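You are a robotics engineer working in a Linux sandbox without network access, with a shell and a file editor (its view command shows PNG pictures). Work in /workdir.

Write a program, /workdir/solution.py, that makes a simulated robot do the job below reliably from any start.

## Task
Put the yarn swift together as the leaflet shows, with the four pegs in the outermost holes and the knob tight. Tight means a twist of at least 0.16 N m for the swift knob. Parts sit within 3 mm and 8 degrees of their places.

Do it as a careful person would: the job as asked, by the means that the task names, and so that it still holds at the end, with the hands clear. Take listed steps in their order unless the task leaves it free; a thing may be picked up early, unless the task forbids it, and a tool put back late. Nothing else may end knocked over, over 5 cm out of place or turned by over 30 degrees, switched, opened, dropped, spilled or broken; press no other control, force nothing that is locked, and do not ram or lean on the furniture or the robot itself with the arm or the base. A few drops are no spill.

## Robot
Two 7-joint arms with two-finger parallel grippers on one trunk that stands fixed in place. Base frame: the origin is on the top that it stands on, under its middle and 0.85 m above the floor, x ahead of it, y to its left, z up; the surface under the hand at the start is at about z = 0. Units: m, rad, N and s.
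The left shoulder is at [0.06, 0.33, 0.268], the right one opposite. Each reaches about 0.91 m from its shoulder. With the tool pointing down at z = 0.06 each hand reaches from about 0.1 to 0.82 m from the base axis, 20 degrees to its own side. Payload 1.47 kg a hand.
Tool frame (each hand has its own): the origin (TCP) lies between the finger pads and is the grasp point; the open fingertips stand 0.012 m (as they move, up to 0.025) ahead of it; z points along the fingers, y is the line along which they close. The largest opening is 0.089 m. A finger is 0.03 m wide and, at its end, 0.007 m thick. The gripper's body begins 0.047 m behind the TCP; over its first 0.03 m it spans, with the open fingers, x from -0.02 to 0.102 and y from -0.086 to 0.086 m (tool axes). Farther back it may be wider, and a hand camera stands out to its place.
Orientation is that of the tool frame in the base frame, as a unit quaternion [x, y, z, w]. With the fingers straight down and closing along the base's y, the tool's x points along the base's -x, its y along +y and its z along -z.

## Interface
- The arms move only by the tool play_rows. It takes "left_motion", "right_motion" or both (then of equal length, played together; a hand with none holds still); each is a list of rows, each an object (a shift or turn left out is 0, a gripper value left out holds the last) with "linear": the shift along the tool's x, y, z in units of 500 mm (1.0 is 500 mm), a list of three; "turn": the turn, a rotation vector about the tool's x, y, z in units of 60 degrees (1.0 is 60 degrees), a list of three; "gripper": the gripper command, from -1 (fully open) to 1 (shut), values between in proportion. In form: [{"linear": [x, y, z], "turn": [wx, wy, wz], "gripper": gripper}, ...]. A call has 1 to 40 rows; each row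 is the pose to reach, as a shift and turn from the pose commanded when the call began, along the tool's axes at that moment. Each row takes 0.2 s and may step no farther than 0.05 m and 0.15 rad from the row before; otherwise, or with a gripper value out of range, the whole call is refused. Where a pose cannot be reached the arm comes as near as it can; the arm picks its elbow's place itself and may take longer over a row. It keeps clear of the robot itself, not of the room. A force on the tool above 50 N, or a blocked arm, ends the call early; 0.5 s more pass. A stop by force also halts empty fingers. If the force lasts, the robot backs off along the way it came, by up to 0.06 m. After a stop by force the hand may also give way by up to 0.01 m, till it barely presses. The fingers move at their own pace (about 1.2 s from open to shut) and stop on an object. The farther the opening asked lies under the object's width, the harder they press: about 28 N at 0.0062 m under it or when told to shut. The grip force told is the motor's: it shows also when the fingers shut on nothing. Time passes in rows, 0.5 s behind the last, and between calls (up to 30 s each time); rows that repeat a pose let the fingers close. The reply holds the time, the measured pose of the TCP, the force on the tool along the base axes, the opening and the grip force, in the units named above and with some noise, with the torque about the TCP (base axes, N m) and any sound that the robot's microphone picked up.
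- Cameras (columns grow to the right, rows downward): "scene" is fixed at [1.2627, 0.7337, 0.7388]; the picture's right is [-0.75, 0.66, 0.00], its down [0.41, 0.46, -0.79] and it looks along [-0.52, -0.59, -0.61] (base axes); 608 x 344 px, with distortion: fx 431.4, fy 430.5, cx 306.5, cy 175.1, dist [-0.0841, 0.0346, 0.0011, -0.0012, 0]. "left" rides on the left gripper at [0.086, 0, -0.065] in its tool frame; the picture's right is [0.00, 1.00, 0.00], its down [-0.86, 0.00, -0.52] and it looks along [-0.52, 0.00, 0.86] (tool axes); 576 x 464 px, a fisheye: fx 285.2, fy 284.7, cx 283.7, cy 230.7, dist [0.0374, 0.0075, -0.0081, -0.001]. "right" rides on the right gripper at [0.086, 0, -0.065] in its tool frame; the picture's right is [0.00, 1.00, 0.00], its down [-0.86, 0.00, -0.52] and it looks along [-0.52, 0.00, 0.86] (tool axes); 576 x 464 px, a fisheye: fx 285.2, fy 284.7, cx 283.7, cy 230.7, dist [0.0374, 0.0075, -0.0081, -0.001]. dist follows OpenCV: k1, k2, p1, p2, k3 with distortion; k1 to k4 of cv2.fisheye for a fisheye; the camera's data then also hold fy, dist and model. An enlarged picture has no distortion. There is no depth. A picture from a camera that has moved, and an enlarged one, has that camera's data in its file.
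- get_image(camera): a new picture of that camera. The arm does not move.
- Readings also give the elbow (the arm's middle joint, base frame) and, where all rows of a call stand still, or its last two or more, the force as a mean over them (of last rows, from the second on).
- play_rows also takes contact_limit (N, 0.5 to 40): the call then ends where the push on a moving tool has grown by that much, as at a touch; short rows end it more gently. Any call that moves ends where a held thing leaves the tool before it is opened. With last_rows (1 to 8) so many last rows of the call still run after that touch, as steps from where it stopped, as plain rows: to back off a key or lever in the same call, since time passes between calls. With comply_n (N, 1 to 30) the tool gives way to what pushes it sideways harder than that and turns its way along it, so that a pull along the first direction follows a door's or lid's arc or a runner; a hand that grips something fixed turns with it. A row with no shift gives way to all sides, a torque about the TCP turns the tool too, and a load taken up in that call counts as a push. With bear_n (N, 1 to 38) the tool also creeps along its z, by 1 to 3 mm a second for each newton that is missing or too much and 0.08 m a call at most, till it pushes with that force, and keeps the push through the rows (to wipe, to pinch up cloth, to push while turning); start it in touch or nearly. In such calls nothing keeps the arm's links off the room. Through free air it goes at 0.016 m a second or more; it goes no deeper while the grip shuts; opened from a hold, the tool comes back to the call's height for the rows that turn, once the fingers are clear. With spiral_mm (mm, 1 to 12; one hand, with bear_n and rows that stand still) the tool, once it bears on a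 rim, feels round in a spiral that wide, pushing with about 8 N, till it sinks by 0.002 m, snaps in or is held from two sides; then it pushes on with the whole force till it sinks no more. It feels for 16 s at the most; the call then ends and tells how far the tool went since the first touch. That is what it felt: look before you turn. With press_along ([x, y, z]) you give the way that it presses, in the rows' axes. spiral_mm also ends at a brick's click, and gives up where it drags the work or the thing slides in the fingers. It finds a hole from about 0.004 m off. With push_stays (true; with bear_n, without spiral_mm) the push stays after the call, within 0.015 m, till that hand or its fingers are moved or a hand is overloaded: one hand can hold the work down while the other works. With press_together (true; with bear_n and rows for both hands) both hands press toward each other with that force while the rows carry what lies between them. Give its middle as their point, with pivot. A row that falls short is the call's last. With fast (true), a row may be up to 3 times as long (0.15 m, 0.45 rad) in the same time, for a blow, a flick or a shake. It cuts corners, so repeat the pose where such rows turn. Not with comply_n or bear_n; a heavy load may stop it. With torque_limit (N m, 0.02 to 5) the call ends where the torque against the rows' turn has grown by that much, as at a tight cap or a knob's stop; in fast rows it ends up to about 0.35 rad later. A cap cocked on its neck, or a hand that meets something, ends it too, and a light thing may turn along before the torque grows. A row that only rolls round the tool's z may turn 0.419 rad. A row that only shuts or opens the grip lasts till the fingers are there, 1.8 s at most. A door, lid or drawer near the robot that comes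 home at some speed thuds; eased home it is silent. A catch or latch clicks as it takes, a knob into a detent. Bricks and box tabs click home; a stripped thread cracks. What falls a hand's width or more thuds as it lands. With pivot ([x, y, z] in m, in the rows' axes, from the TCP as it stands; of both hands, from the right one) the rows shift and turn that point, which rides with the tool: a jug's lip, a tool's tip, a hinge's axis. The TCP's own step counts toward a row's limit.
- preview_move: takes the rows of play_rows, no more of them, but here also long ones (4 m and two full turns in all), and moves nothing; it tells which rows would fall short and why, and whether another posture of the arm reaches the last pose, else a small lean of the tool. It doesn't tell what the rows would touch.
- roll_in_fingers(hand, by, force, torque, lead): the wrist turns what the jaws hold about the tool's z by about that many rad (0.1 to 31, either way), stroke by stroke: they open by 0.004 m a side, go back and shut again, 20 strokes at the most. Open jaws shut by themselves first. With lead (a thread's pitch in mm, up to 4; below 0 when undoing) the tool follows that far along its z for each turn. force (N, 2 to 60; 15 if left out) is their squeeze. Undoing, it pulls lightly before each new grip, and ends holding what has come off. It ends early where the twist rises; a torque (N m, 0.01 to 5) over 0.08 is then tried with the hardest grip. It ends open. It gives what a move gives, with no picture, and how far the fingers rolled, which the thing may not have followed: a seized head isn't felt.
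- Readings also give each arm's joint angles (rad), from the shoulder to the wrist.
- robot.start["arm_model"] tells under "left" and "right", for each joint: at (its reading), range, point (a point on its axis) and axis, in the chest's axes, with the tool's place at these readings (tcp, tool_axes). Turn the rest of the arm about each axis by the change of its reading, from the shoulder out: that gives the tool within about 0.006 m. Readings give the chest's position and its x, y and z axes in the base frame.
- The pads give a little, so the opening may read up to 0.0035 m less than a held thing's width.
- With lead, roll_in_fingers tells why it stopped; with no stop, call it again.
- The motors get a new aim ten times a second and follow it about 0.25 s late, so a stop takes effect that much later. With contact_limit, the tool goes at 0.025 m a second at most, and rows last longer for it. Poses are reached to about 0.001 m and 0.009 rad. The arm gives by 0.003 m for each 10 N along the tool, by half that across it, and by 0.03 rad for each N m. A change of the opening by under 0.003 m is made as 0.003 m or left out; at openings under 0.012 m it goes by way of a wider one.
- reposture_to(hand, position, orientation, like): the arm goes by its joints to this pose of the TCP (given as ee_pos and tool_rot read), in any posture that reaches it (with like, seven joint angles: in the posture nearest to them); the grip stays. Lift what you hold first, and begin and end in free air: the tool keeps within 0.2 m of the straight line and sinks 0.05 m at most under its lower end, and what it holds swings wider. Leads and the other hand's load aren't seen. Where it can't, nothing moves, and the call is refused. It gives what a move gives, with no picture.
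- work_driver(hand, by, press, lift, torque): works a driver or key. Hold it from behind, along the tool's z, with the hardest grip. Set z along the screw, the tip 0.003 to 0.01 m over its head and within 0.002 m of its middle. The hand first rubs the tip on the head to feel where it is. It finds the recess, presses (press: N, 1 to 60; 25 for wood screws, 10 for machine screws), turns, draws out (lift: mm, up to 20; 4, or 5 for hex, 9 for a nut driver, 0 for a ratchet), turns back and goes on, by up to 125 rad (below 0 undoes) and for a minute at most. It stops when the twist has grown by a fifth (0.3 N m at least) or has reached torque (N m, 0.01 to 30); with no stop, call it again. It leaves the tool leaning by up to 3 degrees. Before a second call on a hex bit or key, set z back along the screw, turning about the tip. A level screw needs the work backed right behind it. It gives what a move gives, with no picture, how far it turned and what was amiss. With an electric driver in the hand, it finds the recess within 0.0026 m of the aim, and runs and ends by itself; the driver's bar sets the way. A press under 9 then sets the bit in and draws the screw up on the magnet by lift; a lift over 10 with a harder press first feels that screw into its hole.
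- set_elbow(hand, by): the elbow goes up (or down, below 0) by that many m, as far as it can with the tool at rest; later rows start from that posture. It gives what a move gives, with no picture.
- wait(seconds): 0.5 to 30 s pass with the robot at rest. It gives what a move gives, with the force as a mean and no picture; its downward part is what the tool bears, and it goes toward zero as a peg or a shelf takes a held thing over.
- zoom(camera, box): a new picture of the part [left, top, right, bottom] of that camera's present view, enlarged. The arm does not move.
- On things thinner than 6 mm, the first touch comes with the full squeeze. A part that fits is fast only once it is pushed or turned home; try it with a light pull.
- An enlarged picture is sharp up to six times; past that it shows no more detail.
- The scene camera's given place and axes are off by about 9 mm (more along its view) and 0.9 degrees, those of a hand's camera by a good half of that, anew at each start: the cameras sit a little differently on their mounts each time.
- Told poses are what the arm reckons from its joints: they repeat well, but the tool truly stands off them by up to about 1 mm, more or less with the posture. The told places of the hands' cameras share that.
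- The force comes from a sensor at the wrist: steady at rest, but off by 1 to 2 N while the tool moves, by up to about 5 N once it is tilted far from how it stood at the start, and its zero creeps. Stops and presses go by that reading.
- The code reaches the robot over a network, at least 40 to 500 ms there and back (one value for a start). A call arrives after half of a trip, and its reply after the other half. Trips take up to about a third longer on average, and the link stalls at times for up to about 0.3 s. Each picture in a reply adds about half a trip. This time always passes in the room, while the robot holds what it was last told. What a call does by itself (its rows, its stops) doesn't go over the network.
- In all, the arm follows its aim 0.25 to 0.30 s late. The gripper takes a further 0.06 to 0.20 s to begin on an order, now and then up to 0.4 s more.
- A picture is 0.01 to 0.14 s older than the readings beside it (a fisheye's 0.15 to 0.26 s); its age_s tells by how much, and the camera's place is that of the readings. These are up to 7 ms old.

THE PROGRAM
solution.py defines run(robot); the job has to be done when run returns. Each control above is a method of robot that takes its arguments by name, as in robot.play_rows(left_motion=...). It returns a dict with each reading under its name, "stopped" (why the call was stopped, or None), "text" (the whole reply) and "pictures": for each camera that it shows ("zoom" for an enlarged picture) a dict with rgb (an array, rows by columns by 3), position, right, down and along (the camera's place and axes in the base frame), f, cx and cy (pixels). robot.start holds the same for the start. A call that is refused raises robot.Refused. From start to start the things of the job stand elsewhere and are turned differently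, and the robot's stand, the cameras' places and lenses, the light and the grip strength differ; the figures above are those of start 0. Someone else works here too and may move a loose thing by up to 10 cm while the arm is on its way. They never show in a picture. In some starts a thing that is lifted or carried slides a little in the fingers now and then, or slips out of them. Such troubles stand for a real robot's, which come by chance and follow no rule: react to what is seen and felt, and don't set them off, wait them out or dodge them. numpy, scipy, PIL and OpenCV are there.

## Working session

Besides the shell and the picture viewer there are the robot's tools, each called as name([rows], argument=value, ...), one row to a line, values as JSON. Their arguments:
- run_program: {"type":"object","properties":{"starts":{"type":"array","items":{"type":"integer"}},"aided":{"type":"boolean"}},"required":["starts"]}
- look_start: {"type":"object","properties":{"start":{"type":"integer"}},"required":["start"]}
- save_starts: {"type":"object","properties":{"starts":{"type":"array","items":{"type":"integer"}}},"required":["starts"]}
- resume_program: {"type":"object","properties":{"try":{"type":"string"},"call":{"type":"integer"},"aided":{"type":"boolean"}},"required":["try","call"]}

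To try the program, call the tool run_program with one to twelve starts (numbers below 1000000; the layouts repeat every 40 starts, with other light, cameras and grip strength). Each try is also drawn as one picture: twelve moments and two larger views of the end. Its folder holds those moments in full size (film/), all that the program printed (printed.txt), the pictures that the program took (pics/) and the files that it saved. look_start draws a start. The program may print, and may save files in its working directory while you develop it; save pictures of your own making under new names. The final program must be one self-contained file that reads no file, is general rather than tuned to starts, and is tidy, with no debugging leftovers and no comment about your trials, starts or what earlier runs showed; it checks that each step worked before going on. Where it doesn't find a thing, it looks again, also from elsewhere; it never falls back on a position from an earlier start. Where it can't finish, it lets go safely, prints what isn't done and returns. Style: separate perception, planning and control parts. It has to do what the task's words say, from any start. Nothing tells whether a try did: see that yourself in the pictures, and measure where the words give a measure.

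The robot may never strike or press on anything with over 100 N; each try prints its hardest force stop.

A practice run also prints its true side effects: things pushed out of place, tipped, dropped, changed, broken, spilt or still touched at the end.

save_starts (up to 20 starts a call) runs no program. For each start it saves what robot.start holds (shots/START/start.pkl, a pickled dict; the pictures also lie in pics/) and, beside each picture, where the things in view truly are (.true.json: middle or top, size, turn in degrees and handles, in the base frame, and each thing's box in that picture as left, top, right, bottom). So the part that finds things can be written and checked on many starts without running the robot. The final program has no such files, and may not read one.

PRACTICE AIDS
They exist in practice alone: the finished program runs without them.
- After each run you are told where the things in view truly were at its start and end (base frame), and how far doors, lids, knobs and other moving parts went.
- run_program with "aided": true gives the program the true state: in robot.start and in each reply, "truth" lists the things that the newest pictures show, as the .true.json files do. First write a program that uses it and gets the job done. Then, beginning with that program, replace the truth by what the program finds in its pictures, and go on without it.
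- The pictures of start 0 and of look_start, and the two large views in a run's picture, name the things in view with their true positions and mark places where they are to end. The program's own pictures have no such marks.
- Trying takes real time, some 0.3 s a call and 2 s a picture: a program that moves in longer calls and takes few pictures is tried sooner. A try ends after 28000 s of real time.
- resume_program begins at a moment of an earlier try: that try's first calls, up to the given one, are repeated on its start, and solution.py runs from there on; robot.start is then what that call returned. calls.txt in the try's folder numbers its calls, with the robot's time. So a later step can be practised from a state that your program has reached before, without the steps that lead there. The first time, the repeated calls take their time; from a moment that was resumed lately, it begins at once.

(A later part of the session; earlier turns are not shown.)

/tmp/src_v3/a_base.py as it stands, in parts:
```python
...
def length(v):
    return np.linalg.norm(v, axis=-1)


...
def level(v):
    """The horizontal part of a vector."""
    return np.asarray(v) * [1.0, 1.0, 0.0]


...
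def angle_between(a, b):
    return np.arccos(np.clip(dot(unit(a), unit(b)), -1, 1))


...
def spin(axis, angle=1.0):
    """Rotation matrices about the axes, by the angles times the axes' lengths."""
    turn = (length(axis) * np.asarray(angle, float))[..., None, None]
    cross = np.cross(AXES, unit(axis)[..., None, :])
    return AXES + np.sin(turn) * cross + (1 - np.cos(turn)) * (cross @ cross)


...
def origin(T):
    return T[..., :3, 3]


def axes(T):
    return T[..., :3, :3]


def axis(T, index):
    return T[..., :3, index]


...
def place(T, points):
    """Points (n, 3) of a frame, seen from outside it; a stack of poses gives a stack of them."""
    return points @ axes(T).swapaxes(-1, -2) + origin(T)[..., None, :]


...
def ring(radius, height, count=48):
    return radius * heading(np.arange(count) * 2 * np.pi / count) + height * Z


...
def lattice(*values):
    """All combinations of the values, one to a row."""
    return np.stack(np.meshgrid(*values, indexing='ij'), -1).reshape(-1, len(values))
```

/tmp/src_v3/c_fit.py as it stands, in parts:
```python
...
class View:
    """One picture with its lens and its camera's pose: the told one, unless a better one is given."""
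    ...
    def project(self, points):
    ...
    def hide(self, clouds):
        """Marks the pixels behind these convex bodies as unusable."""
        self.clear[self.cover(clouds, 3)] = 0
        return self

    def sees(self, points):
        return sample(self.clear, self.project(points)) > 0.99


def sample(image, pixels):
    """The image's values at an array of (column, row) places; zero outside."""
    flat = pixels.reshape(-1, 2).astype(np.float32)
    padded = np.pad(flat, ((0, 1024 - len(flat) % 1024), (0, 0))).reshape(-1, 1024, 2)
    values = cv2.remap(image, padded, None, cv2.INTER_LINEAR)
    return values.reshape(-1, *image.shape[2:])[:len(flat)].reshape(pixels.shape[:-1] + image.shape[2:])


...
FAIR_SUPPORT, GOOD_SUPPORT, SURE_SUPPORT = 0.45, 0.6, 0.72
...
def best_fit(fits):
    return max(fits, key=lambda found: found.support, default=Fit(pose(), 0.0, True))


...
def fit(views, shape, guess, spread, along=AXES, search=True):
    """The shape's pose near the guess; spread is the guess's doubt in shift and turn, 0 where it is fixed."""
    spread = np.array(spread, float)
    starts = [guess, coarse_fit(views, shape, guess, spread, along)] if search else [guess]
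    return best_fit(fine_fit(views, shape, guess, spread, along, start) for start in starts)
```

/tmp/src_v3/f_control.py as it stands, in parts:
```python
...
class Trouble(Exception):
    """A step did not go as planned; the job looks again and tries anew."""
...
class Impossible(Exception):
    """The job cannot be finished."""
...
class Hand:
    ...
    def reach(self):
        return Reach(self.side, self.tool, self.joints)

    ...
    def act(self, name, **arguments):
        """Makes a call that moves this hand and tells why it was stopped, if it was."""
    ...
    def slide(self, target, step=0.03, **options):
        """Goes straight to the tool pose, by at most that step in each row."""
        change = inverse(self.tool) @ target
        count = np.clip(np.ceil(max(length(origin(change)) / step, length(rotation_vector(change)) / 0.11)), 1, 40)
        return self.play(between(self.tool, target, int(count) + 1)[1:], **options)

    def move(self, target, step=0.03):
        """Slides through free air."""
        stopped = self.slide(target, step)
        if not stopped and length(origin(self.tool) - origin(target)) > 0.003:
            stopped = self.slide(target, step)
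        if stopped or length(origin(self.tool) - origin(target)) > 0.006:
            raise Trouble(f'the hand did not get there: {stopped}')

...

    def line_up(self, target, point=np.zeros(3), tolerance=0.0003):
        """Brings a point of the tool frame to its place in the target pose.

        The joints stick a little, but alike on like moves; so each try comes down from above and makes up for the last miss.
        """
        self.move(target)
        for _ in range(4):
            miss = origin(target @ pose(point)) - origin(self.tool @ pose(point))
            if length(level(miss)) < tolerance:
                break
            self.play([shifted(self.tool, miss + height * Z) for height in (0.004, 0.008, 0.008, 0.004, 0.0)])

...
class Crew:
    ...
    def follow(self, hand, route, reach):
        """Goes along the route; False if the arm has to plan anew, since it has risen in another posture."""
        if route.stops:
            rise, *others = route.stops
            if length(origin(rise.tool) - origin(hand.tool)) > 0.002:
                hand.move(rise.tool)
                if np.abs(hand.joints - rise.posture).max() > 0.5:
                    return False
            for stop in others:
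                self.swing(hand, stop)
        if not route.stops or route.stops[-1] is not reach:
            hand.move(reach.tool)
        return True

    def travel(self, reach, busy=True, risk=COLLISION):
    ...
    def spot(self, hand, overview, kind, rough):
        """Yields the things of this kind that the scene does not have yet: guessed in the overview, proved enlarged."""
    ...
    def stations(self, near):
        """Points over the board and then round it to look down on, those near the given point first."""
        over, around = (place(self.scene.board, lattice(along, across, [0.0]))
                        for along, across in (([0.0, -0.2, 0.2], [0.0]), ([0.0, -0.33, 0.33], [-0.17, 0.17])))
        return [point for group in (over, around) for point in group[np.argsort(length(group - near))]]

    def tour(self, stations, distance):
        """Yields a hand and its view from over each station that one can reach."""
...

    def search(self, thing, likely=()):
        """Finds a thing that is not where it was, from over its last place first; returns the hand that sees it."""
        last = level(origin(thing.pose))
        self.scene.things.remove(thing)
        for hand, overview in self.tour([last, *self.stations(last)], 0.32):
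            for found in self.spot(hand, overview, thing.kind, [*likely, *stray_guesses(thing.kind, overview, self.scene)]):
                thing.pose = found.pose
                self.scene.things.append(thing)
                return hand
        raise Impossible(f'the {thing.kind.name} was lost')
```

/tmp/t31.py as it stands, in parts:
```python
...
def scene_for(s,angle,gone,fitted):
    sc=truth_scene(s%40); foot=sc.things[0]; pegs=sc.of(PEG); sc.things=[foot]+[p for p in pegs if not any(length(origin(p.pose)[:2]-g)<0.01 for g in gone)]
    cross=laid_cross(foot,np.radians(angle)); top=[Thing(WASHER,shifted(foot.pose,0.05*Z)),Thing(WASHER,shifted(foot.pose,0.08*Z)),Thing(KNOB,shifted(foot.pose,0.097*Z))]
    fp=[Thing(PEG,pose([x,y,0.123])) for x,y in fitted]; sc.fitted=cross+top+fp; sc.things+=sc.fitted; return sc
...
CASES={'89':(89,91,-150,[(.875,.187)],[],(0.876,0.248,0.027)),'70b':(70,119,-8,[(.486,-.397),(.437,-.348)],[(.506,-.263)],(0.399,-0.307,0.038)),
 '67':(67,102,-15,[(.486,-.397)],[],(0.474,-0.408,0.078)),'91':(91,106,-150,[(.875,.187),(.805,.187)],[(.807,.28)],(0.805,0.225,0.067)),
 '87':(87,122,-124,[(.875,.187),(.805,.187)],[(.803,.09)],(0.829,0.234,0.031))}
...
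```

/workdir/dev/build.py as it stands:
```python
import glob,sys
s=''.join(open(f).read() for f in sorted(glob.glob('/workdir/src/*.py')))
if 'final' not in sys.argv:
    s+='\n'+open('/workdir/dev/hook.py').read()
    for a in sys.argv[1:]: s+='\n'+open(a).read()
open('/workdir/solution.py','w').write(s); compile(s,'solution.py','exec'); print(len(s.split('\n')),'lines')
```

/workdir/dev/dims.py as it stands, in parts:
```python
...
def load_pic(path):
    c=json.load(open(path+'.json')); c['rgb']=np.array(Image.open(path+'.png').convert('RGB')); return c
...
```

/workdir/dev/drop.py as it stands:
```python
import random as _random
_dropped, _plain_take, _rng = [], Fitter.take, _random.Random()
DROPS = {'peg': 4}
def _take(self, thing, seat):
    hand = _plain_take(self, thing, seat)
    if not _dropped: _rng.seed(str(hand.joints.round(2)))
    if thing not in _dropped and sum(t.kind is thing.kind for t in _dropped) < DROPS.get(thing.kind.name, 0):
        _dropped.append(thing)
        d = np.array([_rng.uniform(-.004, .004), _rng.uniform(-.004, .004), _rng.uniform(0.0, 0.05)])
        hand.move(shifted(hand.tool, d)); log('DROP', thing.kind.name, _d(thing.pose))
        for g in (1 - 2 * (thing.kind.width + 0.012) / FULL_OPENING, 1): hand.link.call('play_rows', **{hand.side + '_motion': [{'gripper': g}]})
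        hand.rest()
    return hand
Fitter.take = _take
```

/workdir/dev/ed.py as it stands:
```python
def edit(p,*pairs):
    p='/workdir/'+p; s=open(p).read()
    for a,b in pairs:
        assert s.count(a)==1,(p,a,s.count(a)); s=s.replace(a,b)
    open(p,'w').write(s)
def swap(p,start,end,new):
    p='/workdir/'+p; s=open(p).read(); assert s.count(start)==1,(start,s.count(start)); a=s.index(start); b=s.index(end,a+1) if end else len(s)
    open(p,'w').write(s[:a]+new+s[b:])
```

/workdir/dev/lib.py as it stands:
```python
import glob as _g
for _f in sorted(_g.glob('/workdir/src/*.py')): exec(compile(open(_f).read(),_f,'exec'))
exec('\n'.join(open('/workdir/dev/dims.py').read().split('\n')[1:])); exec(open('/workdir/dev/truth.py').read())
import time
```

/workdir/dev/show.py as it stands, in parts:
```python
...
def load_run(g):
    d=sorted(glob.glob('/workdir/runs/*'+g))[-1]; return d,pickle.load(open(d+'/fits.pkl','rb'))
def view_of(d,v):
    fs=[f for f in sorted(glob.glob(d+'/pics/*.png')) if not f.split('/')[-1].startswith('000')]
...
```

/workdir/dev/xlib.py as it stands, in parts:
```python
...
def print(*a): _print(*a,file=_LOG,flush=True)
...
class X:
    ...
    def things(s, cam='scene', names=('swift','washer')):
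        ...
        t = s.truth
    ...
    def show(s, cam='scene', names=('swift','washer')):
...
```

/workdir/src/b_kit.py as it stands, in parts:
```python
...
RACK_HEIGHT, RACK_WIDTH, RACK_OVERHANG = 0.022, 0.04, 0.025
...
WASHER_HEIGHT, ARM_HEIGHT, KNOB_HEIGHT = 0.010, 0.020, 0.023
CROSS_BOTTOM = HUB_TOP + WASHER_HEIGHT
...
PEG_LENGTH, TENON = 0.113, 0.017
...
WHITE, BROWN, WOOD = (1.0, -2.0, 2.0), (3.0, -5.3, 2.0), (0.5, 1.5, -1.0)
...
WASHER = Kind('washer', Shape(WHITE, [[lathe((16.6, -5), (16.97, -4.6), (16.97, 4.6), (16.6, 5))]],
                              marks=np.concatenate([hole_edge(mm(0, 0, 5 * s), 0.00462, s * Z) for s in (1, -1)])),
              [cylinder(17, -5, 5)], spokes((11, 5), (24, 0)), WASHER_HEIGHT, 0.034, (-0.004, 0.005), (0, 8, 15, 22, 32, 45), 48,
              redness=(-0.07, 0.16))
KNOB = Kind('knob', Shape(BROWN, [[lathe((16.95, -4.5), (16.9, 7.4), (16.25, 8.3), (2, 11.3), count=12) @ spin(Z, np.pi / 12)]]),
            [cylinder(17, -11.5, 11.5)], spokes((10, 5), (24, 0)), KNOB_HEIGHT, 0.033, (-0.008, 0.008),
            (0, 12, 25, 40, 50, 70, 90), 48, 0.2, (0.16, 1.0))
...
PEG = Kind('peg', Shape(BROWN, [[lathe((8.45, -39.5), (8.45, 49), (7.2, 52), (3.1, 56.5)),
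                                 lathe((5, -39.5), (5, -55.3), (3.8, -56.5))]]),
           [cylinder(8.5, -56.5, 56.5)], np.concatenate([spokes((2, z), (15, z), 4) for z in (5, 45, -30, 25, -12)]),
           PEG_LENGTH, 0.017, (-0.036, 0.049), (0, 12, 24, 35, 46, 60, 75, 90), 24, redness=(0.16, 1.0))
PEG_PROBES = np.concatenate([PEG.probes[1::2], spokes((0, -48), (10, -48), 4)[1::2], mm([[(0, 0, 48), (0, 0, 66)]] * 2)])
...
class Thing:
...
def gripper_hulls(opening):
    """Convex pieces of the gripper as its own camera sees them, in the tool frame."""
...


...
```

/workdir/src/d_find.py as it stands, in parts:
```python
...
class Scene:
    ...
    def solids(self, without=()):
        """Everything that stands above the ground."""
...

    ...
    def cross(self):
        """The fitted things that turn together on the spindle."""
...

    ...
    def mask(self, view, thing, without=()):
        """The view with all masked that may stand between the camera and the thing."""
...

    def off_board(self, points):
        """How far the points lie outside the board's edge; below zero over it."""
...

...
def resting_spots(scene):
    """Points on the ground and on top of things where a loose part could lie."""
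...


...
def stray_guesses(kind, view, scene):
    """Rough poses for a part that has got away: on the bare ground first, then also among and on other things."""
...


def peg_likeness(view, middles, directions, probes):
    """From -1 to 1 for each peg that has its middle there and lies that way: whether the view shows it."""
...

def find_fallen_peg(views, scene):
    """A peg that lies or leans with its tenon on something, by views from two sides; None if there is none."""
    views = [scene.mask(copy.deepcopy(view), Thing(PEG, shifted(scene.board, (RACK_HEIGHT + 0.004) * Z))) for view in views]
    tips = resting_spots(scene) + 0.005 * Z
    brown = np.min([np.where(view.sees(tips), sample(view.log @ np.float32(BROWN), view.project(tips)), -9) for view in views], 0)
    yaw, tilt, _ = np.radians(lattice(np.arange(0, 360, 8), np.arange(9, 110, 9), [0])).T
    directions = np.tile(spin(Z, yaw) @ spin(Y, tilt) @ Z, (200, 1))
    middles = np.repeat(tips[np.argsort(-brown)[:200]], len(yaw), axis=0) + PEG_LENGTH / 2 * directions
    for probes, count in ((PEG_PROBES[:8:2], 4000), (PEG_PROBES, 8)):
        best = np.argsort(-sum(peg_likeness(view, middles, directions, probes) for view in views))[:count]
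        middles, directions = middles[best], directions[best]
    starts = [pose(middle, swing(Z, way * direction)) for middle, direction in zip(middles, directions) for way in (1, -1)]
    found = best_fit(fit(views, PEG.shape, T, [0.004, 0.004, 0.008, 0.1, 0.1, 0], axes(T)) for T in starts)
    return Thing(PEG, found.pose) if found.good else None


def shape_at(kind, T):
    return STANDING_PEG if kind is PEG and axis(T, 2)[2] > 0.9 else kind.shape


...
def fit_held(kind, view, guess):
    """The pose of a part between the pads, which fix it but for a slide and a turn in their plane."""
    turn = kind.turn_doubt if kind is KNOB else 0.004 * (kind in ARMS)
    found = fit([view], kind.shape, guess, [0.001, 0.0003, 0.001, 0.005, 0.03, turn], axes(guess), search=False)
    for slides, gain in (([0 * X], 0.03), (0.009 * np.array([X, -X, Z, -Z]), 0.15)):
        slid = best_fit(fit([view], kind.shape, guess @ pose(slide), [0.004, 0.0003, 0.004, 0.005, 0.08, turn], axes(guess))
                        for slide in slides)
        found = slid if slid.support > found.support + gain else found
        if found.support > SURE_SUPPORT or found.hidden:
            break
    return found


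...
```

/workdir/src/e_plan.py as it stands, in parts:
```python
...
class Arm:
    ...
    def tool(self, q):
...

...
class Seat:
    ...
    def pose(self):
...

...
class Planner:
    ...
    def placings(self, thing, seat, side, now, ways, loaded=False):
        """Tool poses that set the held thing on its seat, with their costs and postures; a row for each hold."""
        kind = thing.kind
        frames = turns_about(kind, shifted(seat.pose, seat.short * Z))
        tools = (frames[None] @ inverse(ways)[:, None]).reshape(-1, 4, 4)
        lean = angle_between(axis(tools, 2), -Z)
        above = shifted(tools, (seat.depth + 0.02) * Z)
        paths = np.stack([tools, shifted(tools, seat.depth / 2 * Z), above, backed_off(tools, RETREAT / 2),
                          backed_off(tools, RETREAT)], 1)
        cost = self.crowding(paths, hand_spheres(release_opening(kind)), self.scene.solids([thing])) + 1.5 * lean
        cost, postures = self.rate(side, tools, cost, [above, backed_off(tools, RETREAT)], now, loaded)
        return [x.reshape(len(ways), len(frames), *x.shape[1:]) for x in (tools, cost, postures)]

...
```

```bash
cd /workdir && grep -n "install\|DROP\|!!\|search\|blocked\|limit at\|REFUSED\|lower ->\|measure_hold" runs/030_start87/log.txt | awk -F: '$1>330' | cut -c1-150 | sed -n 1,62p
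```

```text
343:  640   search -> (804.5 214.7 75.4) yaw 0.5 tilt 32.2
362:  678    measure_hold -> hold [-12.22   0.01  37.62] pitch 23.3
368:  683    measure_hold -> hold [-11.99   0.06  37.43] pitch 23.4
373:  701    lower -> short -0.5
379:  706  install === peg (493.9 186.2 70.5) yaw 0.0 tilt 0.0
390:  731    measure_hold -> hold [-0.31 -0.   42.11] pitch 0.0
391:  732   DROP peg (490.5 187.8 106.0) yaw 134.8 tilt 0.1
392:  737   search peg
481:  775   search -> (544.6 184.8 36.1) yaw 111.3 tilt 97.5
501:  809    measure_hold -> hold [-22.71  -0.1   18.68] pitch -79.5
509:  821     . play l [0.5, 0.0544, 0.2722] F [-0.9, -0.7, -0.6] w 0.0168  stopped in row 5 (left hand): the arm was blocked (upper arm the left uppe
510:  821   put !! Trouble the hand did not get there: stopped in row 5 (left hand): the arm was blocked (upper arm on something outside); the command
517:  844    lower -> short -0.4
518:  849   search peg
557:  863   search -> (543.0 186.2 36.0) yaw 141.7 tilt 97.6
576:  896    measure_hold -> hold [-20.88  -0.01  15.65] pitch -75.2
583:  905    measure_hold -> hold [-21.05  -0.06  15.68] pitch -75.0
595:  908    measure_hold -> hold [-21.26  -0.04  15.83] pitch -74.9
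607:  912    measure_hold -> hold [-21.3   -0.06  16.23] pitch -74.4
619:  936     lower -> short 0.1
620:  940   put !! Trouble the peg did not go in
621:  940   search peg
657:  955   search -> (543.5 186.3 36.1) yaw 113.5 tilt 98.4
673:  988    measure_hold -> hold [-21.52   0.02  16.27] pitch -74.0
680: 1000    measure_hold -> hold [-22.11   0.02  17.27] pitch -72.8
692: 1004    measure_hold -> hold [-22.31   0.02  17.34] pitch -72.8
704: 1008    measure_hold -> hold [-22.75   0.06  17.92] pitch -72.2
716: 1036     lower -> short 0.0
717: 1040   put !! Trouble the peg did not go in
718: 1040   search peg
756: 1052   search -> (541.5 185.6 35.8) yaw 99.5 tilt 99.1
772: 1093    measure_hold -> hold [-20.77  -0.1   14.35] pitch -75.7
779: 1104    measure_hold -> hold [-21.47  -0.01  14.93] pitch -75.0
791: 1108    measure_hold -> hold [-21.71   0.01  15.1 ] pitch -74.8
803: 1111    measure_hold -> hold [-21.68  -0.    15.09] pitch -74.8
815: 1131     lower -> short 0.1
816: 1135   put !! Trouble the peg did not go in
817: 1135   search peg
855: 1150   search -> (541.1 185.1 35.8) yaw 118.8 tilt 100.4
870: 1182    measure_hold -> hold [-21.77   0.17  15.71] pitch -75.4
875: 1186    REFUSED reposture_to it found no way there; nothing moved
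880: 1194    measure_hold -> hold [-22.4   -0.04  16.24] pitch -75.2
892: 1197    measure_hold -> hold [-22.3   -0.01  16.12] pitch -75.4
904: 1201    measure_hold -> hold [-22.25  -0.01  16.07] pitch -75.4
916: 1220     lower -> short -0.5
917: 1225   put !! Trouble the peg did not go in
918: 1225   search peg
955: 1240   search -> (540.2 185.1 35.3) yaw 150.4 tilt 100.1
976: 1276    measure_hold -> hold [-21.51   0.09  17.89] pitch -78.1
983: 1290    measure_hold -> hold [-21.91  -0.03  17.37] pitch -75.4
995: 1293    measure_hold -> hold [-21.88  -0.02  17.4 ] pitch -75.4
1007: 1297    measure_hold -> hold [-21.75  -0.04  17.25] pitch -75.5
1024: 1326     lower -> short 0.1
1027: 1331   put !! Trouble the peg did not go in
1028: 1331   search peg
1067: 1347   search -> (540.0 184.3 35.6) yaw 153.8 tilt 102.5
1083: 1384    measure_hold -> hold [-22.05   0.14  16.09] pitch -75.0
1091: 1395    measure_hold -> hold [-22.5   -0.04  16.46] pitch -74.7
1104: 1405    measure_hold -> hold [-22.3   -0.07  16.27] pitch -74.8
1116: 1409    measure_hold -> hold [-22.07  -0.09  16.1 ] pitch -74.9
1129: 1434     lower -> short 0.3
1130: 1439   put !! Trouble the peg did not go in
```

```bash
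cd /workdir && sed -n '501,512p;577,597p' runs/030_start87/log.txt | cut -c1-175; echo; sed -n '535,575p' runs/030_start67/log.txt | grep -v "speg\| peg sup 0.[0-3]" | cut -c1-190
```

```text
  809    measure_hold -> hold [-22.71  -0.1   18.68] pitch -79.5
  809    put -> l (501 54 106) yaw 75 lean -80 cost 9.1 q [ 0.82  0.98  0.25  1.25 -1.1   2.09 -0.66]
  809    lookout -> [ 0.  0. 31.]
  809    route -> cost 3.1 z 0.36/0.36 to (501 54 137) yaw 75 lean -80
  809    parking -> r (370 -443 370) yaw -45 lean 0 cost 0.6 q [ 0.29 -0.56 -0.45  2.09 -0.23  1.57 -2.45]
  809    route -> cost 0.0 straight to (370 -443 370) yaw -45 lean 0
  815    route -> cost 3.2 z 0.36/0.36 to (501 54 137) yaw 75 lean -80
  820     . repo l [0.5004, 0.0544, 0.3607] F [-0.8, -0.8, -0.3] w 0.0168  dq 0.01  the left upper arm leant on something, up to 5 N
  821     . play l [0.5, 0.0544, 0.2722] F [-0.9, -0.7, -0.6] w 0.0168  stopped in row 5 (left hand): the arm was blocked (upper arm the left upper arm leant on something, up 
  821   put !! Trouble the hand did not get there: stopped in row 5 (left hand): the arm was blocked (upper arm on something outside); the commanded pose is now the measured o
  821   put_back 
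  821    route -> cost 3.0 z 0.36/0.36 to (528 189 91) yaw -9 lean 17
  896    put -> l (493 61 109) yaw 45 lean -75 cost 7.5 q [ 0.57  0.6   0.53  1.94 -1.41  1.73 -0.59]
  896    lookout -> [ 0.  0. 31.]
  896    route -> cost 2.6 z 0.17/0.17 to (493 61 140) yaw 45 lean -75
  902     . repo l [0.4927, 0.0611, 0.17] F [0.0, -1.1, 0.1] w 0.0168  dq 0.01  
  905      f334 p194 peg sup 0.87 (507.2 75.1 156.0) yaw 44.7 tilt 0.3 d [0.1 0.  0.2] err [0.2 0.1 0. ]
  905      f335 p194 peg sup 0.89 (507.9 75.9 156.6) yaw 44.7 tilt 1.0 d [0.8 0.8 0.8] err [0.9 0.9 0.6]
  905    measure_hold -> hold [-21.05  -0.06  15.68] pitch -75.0
  905     f336 p195 e notch up sup 0.00 HIDDEN (648.9 186.4 74.4) yaw -142.0 tilt 0.1 d [0. 0. 0.] err [-0.1 -0.6  0.4]
  905     f337 p195 e notch up sup 0.00 HIDDEN (648.9 186.4 74.4) yaw -142.0 tilt 0.1 d [0. 0. 0.] err [-0.1 -0.6  0.4]
  905     f338 p195 e notch up sup 0.00 HIDDEN (648.9 186.4 74.4) yaw -121.9 tilt 0.1 d [0. 0. 0.] err [-0.1 -0.6  0.4]
  905     f339 p195 e notch up sup 0.00 HIDDEN (648.9 186.4 74.4) yaw -162.0 tilt 0.1 d [0. 0. 0.] err [-0.1 -0.6  0.4]
  905     f340 p195 e notch up sup 0.00 HIDDEN (648.9 186.4 74.4) yaw -101.9 tilt 0.1 d [0. 0. 0.] err [-0.1 -0.6  0.4]
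  905     f341 p195 e notch up sup 0.00 HIDDEN (648.9 186.4 74.4) yaw 177.9 tilt 0.1 d [0. 0. 0.] err [-0.1 -0.6  0.4]
  905    put -> l (492 61 109) yaw 45 lean -75 cost 6.9 q [ 0.57  0.6   0.53  1.94 -1.41  1.73 -0.59]
  905    lookout -> [-26.87 -43.84  31.  ]
  905    route -> cost 3.0 straight to (466 17 140) yaw 45 lean -75
  908      f342 p196 peg sup 0.86 (480.4 32.0 156.0) yaw 45.1 tilt 0.4 d [0.1 0.2 0.2] err [ 0.4 -0.  -0. ]
  908      f343 p196 peg sup 0.89 (480.5 32.1 156.1) yaw 45.1 tilt 0.5 d [0.3 0.3 0.3] err [0.5 0.1 0.1]
  908    measure_hold -> hold [-21.26  -0.04  15.83] pitch -74.9
  908     f344 p197 e notch up sup 0.00 HIDDEN (648.9 186.4 74.4) yaw -142.0 tilt 0.1 d [0. 0. 0.] err [-0.1 -0.6  0.4]
  908     f345 p197 e notch up sup 0.00 HIDDEN (648.9 186.4 74.4) yaw -142.0 tilt 0.1 d [0. 0. 0.] err [-0.1 -0.6  0.4]

  658     f379 p170 peg sup 0.60 (693.4 -533.7 44.1) yaw -2.0 tilt 47.4 d [ 3.  -0.5 -0.8] err [ 256.4 -185.7  -26.9]
  658     f381 p170 peg sup 0.62 (695.8 -534.0 42.0) yaw -3.1 tilt 46.8 d [ 1.9  2.7 -3. ] err [ 258.8 -186.   -29. ]
  658     f382 p170 peg sup 0.72 (696.2 -535.0 42.9) yaw -12.3 tilt 133.9 d [ 2.3  1.8 -2.1] err [ 259.2 -187.   -28.1]
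  658     f388 p170 peg sup 0.50 (714.2 -521.2 15.8) yaw 41.5 tilt 96.6 d [-1.   0.8  1.9] err [ 277.2 -173.2  -55.2]
  658     f390 p170 peg sup 0.45 (682.2 -517.9 39.0) yaw -14.4 tilt 132.3 d [ 3.  -3.7  0.8] err [ 245.2 -169.9  -32. ]
  658   search -> (696.2 -535.0 42.9) yaw -12.3 tilt 133.9
  658   check_swift 
  658    route -> cost 1.8 z 0.25/0.25 to (347 -271 247) yaw -60 lean 30
  668     . repo r [0.3472, -0.271, 0.2502] F [0.2, 0.3, -0.6] w 0.0884  dq 0.01  
  670     f391 p188 foot sup 0.99 (327.3 -238.4 8.7) yaw 0.0 tilt 0.0 d [ 0.2  0.1 -0. ] err [ 0.3 -0.4 -0.3]
  670     f392 p189 e notch up sup 0.99 (327.2 -238.5 74.5) yaw -15.3 tilt 0.0 d [-0.5  0.4  0.4] err [ 0.2 -0.5  0.5]
  670   pick -> r (703 -499 33) yaw -100 lean -44 cost 9.0 q [-0.08  1.02  0.26  1.06 -0.96  1.45 -1.  ]
  670     pick -> r (703 -499 33) yaw -100 lean -44 cost 9.0 q [-0.08  1.02  0.26  1.06 -0.96  1.45 -1.  ]
  670     route -> cost 2.4 z 0.30/0.30 to (711 -451 84) yaw -100 lean -44
  675      . repo r [0.7114, -0.4509, 0.3007] F [0.0, 0.8, 0.6] w 0.0884  dq 0.03  
  678      . play r [0.7166, -0.4528, 0.1698] F [-0.4, 0.6, 3.3] w 0.0891  stopped in row 8 (right hand): the force on the tool passed  
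  678    hover !! Trouble the hand did not get there: stopped in row 8 (right hand): the force on the tool passed its limit at 90 N (the readings are from after the stop); the commanded pose
  678   take !! Trouble the hand did not get there: stopped in row 8 (right hand): the force on the tool passed its limit at 90 N (the readings are from after the stop); the commanded pose i
  678   search peg
  678    route -> cost 2.6 z 0.36/0.36 to (607 -484 230) yaw -210 lean 15
  682     . repo r [0.6836, -0.528, 0.3196] F [5.8, -4.0, 2.3] w 0.0887  dq 1.11 stopped (right hand): the force on the tool passed its limit 
  682    route -> cost 1.4 z 0.32/0.25 to (607 -484 230) yaw -210 lean 15
  683     . repo r [0.6897, -0.525, 0.3253] F [5.8, -2.2, -0.2] w 0.0887  dq 2.03 stopped (right hand): the force on the tool passed its limit 
  683    route -> cost 1.4 z 0.33/0.23 to (411 -453 227) yaw -120 lean 30
  685     . repo r [0.6838, -0.5289, 0.3223] F [6.6, -1.9, 0.4] w 0.0887  dq 1.38 stopped (right hand): the force on the tool passed its limit 
  685    route -> cost 1.9 z 0.36/0.36 to (449 -452 227) yaw -60 lean 30
  689     . repo r [0.6533, -0.5503, 0.3373] F [9.5, -4.2, -0.6] w 0.0891  dq 1.19 stopped (right hand): the force on the tool passed its limit 
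  689    route -> cost 1.4 z 0.34/0.23 to (322 -296 227) yaw -30 lean 30
  690     . repo r [0.6533, -0.551, 0.3382] F [4.6, -0.5, 0.2] w 0.0887  dq 1.48 stopped (right hand): the force on the tool passed its limit 
  690    route -> cost 1.4 z 0.34/0.23 to (308 -310 227) yaw -60 lean 30
  692     . repo r [0.6526, -0.5535, 0.3377] F [7.5, -3.1, -0.8] w 0.0887  dq 1.63 stopped (right hand): the force on the tool passed its limit 
  692    route -> cost 1.5 z 0.34/0.25 to (180 -116 227) yaw 30 lean 30
```

```bash
cd /workdir && cat > /tmp/p6.py <<'E'
exec(open('/workdir/dev/ed.py').read())
edit('src/e_plan.py',
 ("""self.scene.solids([thing])) + 1.5 * lean
""", """self.scene.solids([thing])) + 1.5 * lean
        cost[axis(tools, 0)[:, 2] < -0.8] = np.inf      # the camera would hang too low to see the seat
"""))
swap('src/d_find.py', 'def find_fallen_peg(', 'def shape_at(', '''def fit_fallen_peg(views, scene, floor):
    """The best fit, in views from two sides, of a peg that lies or leans with its tenon no higher than the floor."""
    views = [scene.mask(copy.deepcopy(view), Thing(PEG, pose((floor + 0.004) * Z))) for view in views]
    tips = resting_spots(scene) + 0.005 * Z
    brown = np.min([np.where(view.sees(tips), sample(view.log @ np.float32(BROWN), view.project(tips)), -9)
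                    for view in views], 0)
    brown[np.abs(tips[:, 2] - floor) > 0.035] = -9
    yaw, tilt, _ = np.radians(lattice(np.arange(0, 360, 8), np.arange(9, 110, 9), [0])).T
    directions = np.tile(spin(Z, yaw) @ spin(Y, tilt) @ Z, (200, 1))
    middles = np.repeat(tips[np.argsort(-brown)[:200]], len(yaw), axis=0) + PEG_LENGTH / 2 * directions
    for probes, count in ((PEG_PROBES[:8:2], 4000), (PEG_PROBES, 8)):
        best = np.argsort(-sum(peg_likeness(view, middles, directions, probes) for view in views))[:count]
        middles, directions = middles[best], directions[best]
    starts = [pose(middle, swing(Z, way * direction)) for middle, direction in zip(middles, directions) for way in (1, -1)]
    return best_fit(fit(views, PEG.shape, T, [0.004, 0.004, 0.008, 0.1, 0.1, 0], axes(T)) for T in starts)


def fallen_peg_guesses(views, scene):
    """Yields the poses of what looks like a fallen peg: low down first, then on top of the cross."""
    for height in (RACK_HEIGHT, CROSS_BOTTOM + ARM_HEIGHT) if len(views) > 1 else ():
        found = fit_fallen_peg(views, scene, scene.board[2, 3] + height)
        if found.good:
            yield found.pose


''')
edit('src/d_find.py',
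 ("""    for slides, gain in (([0 * X], 0.03), (0.009 * np.array([X, -X, Z, -Z]), 0.15)):
""", """    near, far = (ring(radius, 0.0, count)[:, [0, 2, 1]] for radius, count in ((0.009, 4), (0.017, 12)))
    for slides, gain in (([0 * X], 0.03), (near, 0.15), (far, 0.1)):
"""))
s=open('src/f_control.py').read(); s=s[:s.index('    def search(self')]+'''    def search(self, thing, likely=()):
        """Finds a thing that is not where it was, from over its last place first; returns the hand that sees it."""
        kind, last, overviews = thing.kind, level(origin(thing.pose)), []
        self.scene.things.remove(thing)
        for hand, overview in self.tour(np.repeat([last, *self.stations(last)], 2 if kind is PEG else 1, axis=0), 0.32):
            overviews.append(overview)
            fallen = fallen_peg_guesses(overviews[-2:], self.scene) if kind is PEG else []
            rough = itertools.chain(likely, stray_guesses(kind, overview, self.scene), fallen)
            for found in self.spot(hand, overview, kind, rough):
                thing.pose = found.pose
                self.scene.things.append(thing)
                return hand
        raise Impossible(f'the {kind.name} was lost')
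'''
open('src/f_control.py','w').write(s)
swap('src/f_control.py', '    def move(self, target', '    def line_up(', '''    def move(self, target, step=0.03, **options):
        """Slides through free air; a hand that meets something there goes back the way it came."""
        start, stopped = self.tool, self.slide(target, step, **options)
        if not stopped and length(origin(self.tool) - origin(target)) > 0.003:
            stopped = self.slide(target, step, **options)
        if stopped:
            self.slide(start, 0.01)
        if stopped or length(origin(self.tool) - origin(target)) > 0.006:
            raise Trouble(f'the hand did not get there: {stopped}')

    def reposture(self, reach):
        turn = Rotation.from_matrix(axes(reach.tool)).as_quat()
        return self.act('reposture_to', hand=self.side, position=origin(reach.tool).tolist(),
                        orientation=turn.tolist(), like=reach.posture.tolist())

    def swing(self, reach):
        """Goes by the joints to the tool pose, in that posture, and back again if the arm meets something."""
        start, stopped = self.reach, self.reposture(reach)
        if stopped:
            with contextlib.suppress(Refusal):
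                self.reposture(start)
            raise Trouble(f'the arm did not get there: {stopped}')

''')
edit('src/f_control.py',
 ("""            hand.move(reach.tool)
        return True
""", """            low_in_the_unknown = reach.tool[2, 3] < 0.2 and self.scene.off_board(origin(reach.tool)) > 0.05
            hand.move(reach.tool, **({'contact_limit': 10} if low_in_the_unknown else {}))
        return True
"""))
E
python3 /tmp/p6.py && python3 dev/build.py && grep -n "_SUPPORT =" src/*.py && grep -n "^def ring" -A4 src/*.py && cat dev/show.py | head -20 | cut -c1-220
```

```text
2395 lines
src/c_fit.py:157:FAIR_SUPPORT, GOOD_SUPPORT, SURE_SUPPORT = 0.45, 0.6, 0.72
src/a_base.py:128:def ring(radius, height, count=48):
src/a_base.py-129-    return radius * heading(np.arange(count) * 2 * np.pi / count) + height * Z
src/a_base.py-130-
src/a_base.py-131-
src/a_base.py-132-def corners(low, high):
# usage: show.py run-glob f1 f2 ... : draws those fits on their pictures -> m1.png
exec(open('/workdir/dev/lib.py').read())
import sys,glob
SH={k.name:k.shape for k in (FOOT,WASHER,KNOB,PEG,*ARMS)}; SH.update(speg=STANDING_PEG,felt=FELT,fingers=OPEN_FINGERS)
def load_run(g):
    d=sorted(glob.glob('/workdir/runs/*'+g))[-1]; return d,pickle.load(open(d+'/fits.pkl','rb'))
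def view_of(d,v):
    fs=[f for f in sorted(glob.glob(d+'/pics/*.png')) if not f.split('/')[-1].startswith('000')]
    p=load_pic(fs[v['index']-1][:-4]); w=View(p); w.pose=v['pose']; w.clear=cv2.imdecode(v['clear'],0).astype('f4'); w.tool=v['tool']; w.opening=v['opening']; return w
def paint(w,shape,T,label,size=400,crop=True):
    import copy as _c; w2=_c.copy(w); w2.rgb=w.rgb.copy(); im0=w2.rgb
    S=3; im=cv2.resize((w.rgb*(0.55+0.45*w.clear[...,None])).astype('u1'),None,fx=S,fy=S,interpolation=cv2.INTER_CUBIC)
    p,n=outline(w,shape,T)[:2]
    if len(p):
        s=w.project(place(T,p)); g,t=find_edges(w,shape,s,n,3)
        for a,gi,ti in zip(s,g,t): cv2.circle(im,tuple(((a+.5)*S-.5).round().astype(int)),4,(0,255,0) if abs(gi)<1.3 and ti>.4 else (255,0,0),-1)
    im=cv2.resize(im,(size,size),interpolation=cv2.INTER_AREA); cv2.putText(im,label,(3,14),0,.5,(255,0,255),1); return im
if __name__=='__main__':
    d,F=load_run(sys.argv[1]); ids=list(map(int,sys.argv[2:]))
    sheet([paint(view_of(d,F[i]['views'][0]),SH[F[i]['name']],F[i]['pose'],'f%d %.2f'%(i,F[i]['support']),int(1400/min(4,max(len(ids),2)))) for i in ids],min(4,len(ids)))
```

```bash
cd /workdir && cat > /tmp/t35.py <<'E'
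exec(open('/workdir/dev/show.py').read().split("if __name__")[0])
KINDS={k.name:k for k in (WASHER,KNOB,PEG,*ARMS)}
def stages(kind,view,guess):
    turn = kind.turn_doubt if kind is KNOB else 0.004 * (kind in ARMS)
    out=[fit([view], kind.shape, guess, [0.001, 0.0003, 0.001, 0.005, 0.03, turn], axes(guess), search=False)]
    near, far = (ring(radius, 0.0, count)[:, [0, 2, 1]] for radius, count in ((0.009, 4), (0.017, 12)))
    for slides in ([0*X],near,far):
        out.append(best_fit(fit([view], kind.shape, guess @ pose(slide), [0.004, 0.0003, 0.004, 0.005, 0.08, turn], axes(guess)) for slide in slides))
        if max(o.support for o in out)>0.8: break
    return out
for g in sys.argv[1:]:
  for dd in sorted(glob.glob('/workdir/runs/'+g)):
    d,F=load_run(dd.split('/')[-1]); n=0
    for i,f in enumerate(F):
        if list(f['spread'][:5])==[0.001,0.0003,0.001,0.005,0.03]:
            n+=1
            if f['support']>0.8: continue
            o=stages(KINDS[f['name']],view_of(d,f['views'][0]),f['guess'])
            if len(o)>2: print(d[-11:],i,f['name'][-8:],' | '.join('%.2f %s'%(x.support,((origin(x.pose)-origin(f['guess']))*1000).round(0).astype(int)) for x in o))
E
python3 /tmp/t35.py 030_start70 '027*' '024*' '019_start65' '018_start4' 2>&1 | tail -50
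```

```text
030_start70 130 notch up 0.76 [0 0 0] | 0.76 [0 0 0] | 0.76 [0 0 0] | 0.57 [-10   1   1]
030_start70 182 peg 0.21 [ 0 -1  0] | 0.73 [-2 -8 -1] | 0.98 [ -2  -7 -16]
030_start70 186 peg 0.63 [0 1 0] | 0.74 [0 1 1] | 1.00 [  0   1 -13]
027_start43 97 washer 0.67 [ 0  0 -1] | 0.70 [ 0 -1 -2] | 0.86 [ 0  0 -1]
027_start43 117 notch up 0.69 [0 0 0] | 0.74 [0 0 1] | 0.74 [0 0 1] | 0.76 [0 0 1]
027_start43 142 washer 0.79 [0 0 0] | 0.79 [0 0 0] | 0.50 [ 3  6 -9] | 0.48 [  3   7 -10]
027_start45 80 washer 0.75 [0 0 0] | 0.75 [0 0 0] | 0.39 [-2  2 -4] | 0.61 [ 0  0 -1]
027_start45 94 notch up 0.72 [0 0 0] | 0.72 [0 0 0] | 0.73 [0 0 0] | 0.73 [0 0 0]
027_start45 119 washer 0.78 [0 0 0] | 0.78 [0 0 0] | 0.44 [-6  5 -5] | 0.37 [-10  10  12]
027_start45 129 knob 0.76 [0 0 0] | 0.75 [0 0 0] | 0.71 [0 1 0] | 0.67 [0 0 1]
027_start45 131 knob 0.73 [0 0 0] | 0.73 [0 0 0] | 0.64 [ 0  3 -1] | 0.68 [0 1 0]
027_start46 95 notch up 0.75 [0 0 0] | 0.75 [0 0 0] | 0.77 [0 0 0] | 0.79 [0 0 0]
027_start52 46 notch up 0.72 [0 0 0] | 0.72 [0 0 0] | 0.76 [0 0 0] | 0.74 [0 0 0]
027_start52 98 knob 0.73 [0 0 0] | 0.76 [-1  0 -1] | 0.76 [0 0 0] | 0.81 [0 0 0]
027_start52 100 knob 0.78 [1 0 0] | 0.78 [1 0 0] | 0.73 [0 0 0] | 0.80 [0 0 0]
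027_start53 45 notch up 0.71 [0 0 0] | 0.71 [0 0 0] | 0.71 [0 0 0] | 0.58 [ 3 -1 -4]
027_start53 84 knob 0.69 [0 0 0] | 0.70 [0 0 0] | 0.67 [3 0 2] | 0.69 [2 0 2]
027_start53 90 knob 0.68 [0 0 0] | 0.68 [0 0 0] | 0.67 [ 2 -1  2] | 0.66 [ 2 -1  2]
027_start64 95 notch up 0.76 [ 0  0 -2] | 0.75 [ 0  0 -2] | 0.74 [ 0  0 -2] | 0.76 [ 0  0 -3]
027_start64 120 washer 0.75 [0 0 0] | 0.74 [0 0 0] | 0.34 [0 0 9] | 0.43 [-1 -2 13]
027_start64 130 knob 0.73 [0 0 0] | 0.73 [0 0 0] | 0.62 [-2 -1 -1] | 0.65 [1 0 1]
027_start64 132 knob 0.74 [0 0 0] | 0.74 [0 0 0] | 0.67 [0 0 1] | 0.68 [2 1 2]
024_start41 65 washer 0.73 [0 0 0] | 0.73 [0 0 0] | 0.52 [-1  0 -1] | 0.54 [1 0 1]
024_start41 67 washer 0.67 [0 0 0] | 0.67 [0 0 0] | 0.41 [-3  2 -7] | 0.37 [ 4 -3 10]
024_start42 35 washer 0.80 [0 0 0] | 0.80 [0 0 0] | 0.67 [ 0  0 -1] | 0.69 [ 0  0 -1]
024_start42 49 notch up 0.75 [0 0 0] | 0.75 [0 0 0] | 0.75 [0 0 0] | 0.75 [0 0 0]
024_start44 65 washer 0.79 [0 0 0] | 0.79 [0 0 0] | 0.52 [-4  2  8] | 0.51 [-5  3  7]
024_start44 67 washer 0.80 [0 0 0] | 0.80 [0 0 0] | 0.54 [11 -1  3] | 0.64 [-5  1  8]
024_start46 91 notch up 0.17 [0 0 0] | 0.47 [ 2 -4 -2] | 0.86 [-10  25   0]
024_start48 36 washer 0.77 [0 0 0] | 0.77 [0 0 0] | 0.53 [-2  1 -5] | 0.79 [0 0 0]
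024_start48 50 notch up 0.65 [0 0 0] | 0.66 [0 0 0] | 0.58 [ 3 -1  0] | 0.57 [ 3 -1  0]
024_start48 89 knob 0.78 [0 0 0] | 0.79 [0 0 0] | 0.82 [0 0 1]
024_start48 91 knob 0.70 [0 0 0] | 0.70 [0 0 0] | 0.72 [0 0 1] | 0.74 [0 1 1]
019_start65 47 notch up 0.76 [0 0 0] | 0.76 [0 0 0] | 0.76 [0 0 0] | 0.77 [0 0 0]
019_start65 82 knob 0.69 [0 0 0] | 0.74 [-1  0  2] | 0.78 [-1  0  2] | 0.78 [-1  0  2]
019_start65 84 knob 0.63 [0 0 0] | 0.74 [ 3  1 -2] | 0.76 [ 3  1 -2] | 0.84 [ 2  1 -1]
019_start65 101 peg 0.46 [-1  0  0] | 0.63 [-3  1  5] | 0.84 [-1  0 12]
```

```bash
cd /workdir && cat > /tmp/p7.py <<'E'
exec(open('/workdir/dev/ed.py').read())
edit('src/d_find.py',
 ("""    near, far = (ring(radius, 0.0, count)[:, [0, 2, 1]] for radius, count in ((0.009, 4), (0.017, 12)))
    for slides, gain in (([0 * X], 0.03), (near, 0.15), (far, 0.1)):
""", """    for slides, gain in (([0 * X], 0.03), (0.009 * np.array([X, -X, Z, -Z]), 0.15)):
"""),
 ("""        if found.support > SURE_SUPPORT or found.hidden:
            break
    return found
""", """        if found.support > 0.82 or found.hidden:
            break
    return found
"""))
E
python3 /tmp/p7.py && python3 dev/build.py && sed -n '/^019_start65/p' /dev/null; grep -n "f10[0-3] " runs/019_start65/log.txt | cut -c1-150; cat > /tmp/t36.py <<'E'
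exec(open("/tmp/t31.py").read().split("\nif __name__")[0])
def ovs(run,first,n):
    d,F=load_run(run); fs=[f for f in sorted(glob.glob(d+'/pics/*.png')) if not f.split('/')[-1].startswith('000')]
    byidx={f['views'][0]['index']:f['views'][0] for f in F}; out=[]
    for k in range(first-1,len(fs)-1):
        if 'zoom' not in fs[k] and k+2 in byidx and 'zoom' in fs[k+1]:
            v=byidx[k+2]; w=View(load_pic(fs[k][:-4]),v['pose']); w.hide([place(v['tool'],h) for h in gripper_hulls(v['opening'])]); out.append(w)
            if len(out)==n: break
    return out
sc=scene_for(70,-7,[(.486,-.397)],[]); V=ovs('030_start70',81,4)
for i in range(3):
    t0=time.time(); print(i,[(origin(T),np.degrees(angle_between(axis(T,2),Z))) for T in fallen_peg_guesses(V[i:i+2],sc)],time.time()-t0)
for name,(s,p,a,gone,fitted,true) in CASES.items():
    sc=scene_for(s,a,gone,fitted); V=overviews(s,p,3)
    for i in range(2): print(name,i,[((origin(T)-true)*1000) for T in fallen_peg_guesses(V[i:i+2],sc)])
E
python3 /tmp/t36.py
```

```text
2394 lines
222:  486     f100 p61 speg sup 0.43 (874.7 187.5 57.8) yaw 0.0 tilt 0.4 d [-1.3 -0.1  0. ] err [ -0.3   0.5 -13.2]
223:  490      f101 p62 peg sup 0.46 (874.9 187.6 88.0) yaw 165.1 tilt 0.9 d [-0.9 -0.   0.1] err [ -0.1   0.6 -13. ]
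224:  490      f102 p62 peg sup 0.63 (872.7 188.8 92.9) yaw 165.1 tilt 2.6 d [-3.1  1.2  5. ] err [-2.3  1.8 -8.1]
230:  495      f103 p63 peg sup 0.73 (783.0 281.8 155.5) yaw 164.6 tilt 0.3 d [-0.1 -0.   0.2] err [-3.   1.8 -7.5]
0 [(array([ 0.51, -0.25,  0.13]), np.float64(30.994768574581553))] 6.019588947296143
1 [] 5.8562493324279785
2 [] 5.705770492553711
89 0 [array([ 0.1 , -3.  , -7.03])]
89 1 [array([ 0.66, -7.03, 16.49])]
70b 0 []
70b 1 []
67 0 [array([-0.06, -0.86,  0.1 ]), array([ 0.16, -0.86,  0.13])]
67 1 [array([ 0.45, -1.07,  0.08]), array([-0.23, -1.21,  1.45])]
91 0 [array([ 0.08,  0.52, -0.23]), array([-0.03, 10.01,  6.56])]
91 1 [array([-0.78, -0.42, -3.14]), array([-0.45,  7.45,  4.09])]
87 0 []
87 1 [array([ 0.17, -0.37, -0.47])]
```

```bash
cd /workdir && python3 dev/build.py dev/drop.py && rm -rf /tmp/src_v4 && cp -r src /tmp/src_v4
```

```text
2409 lines
```

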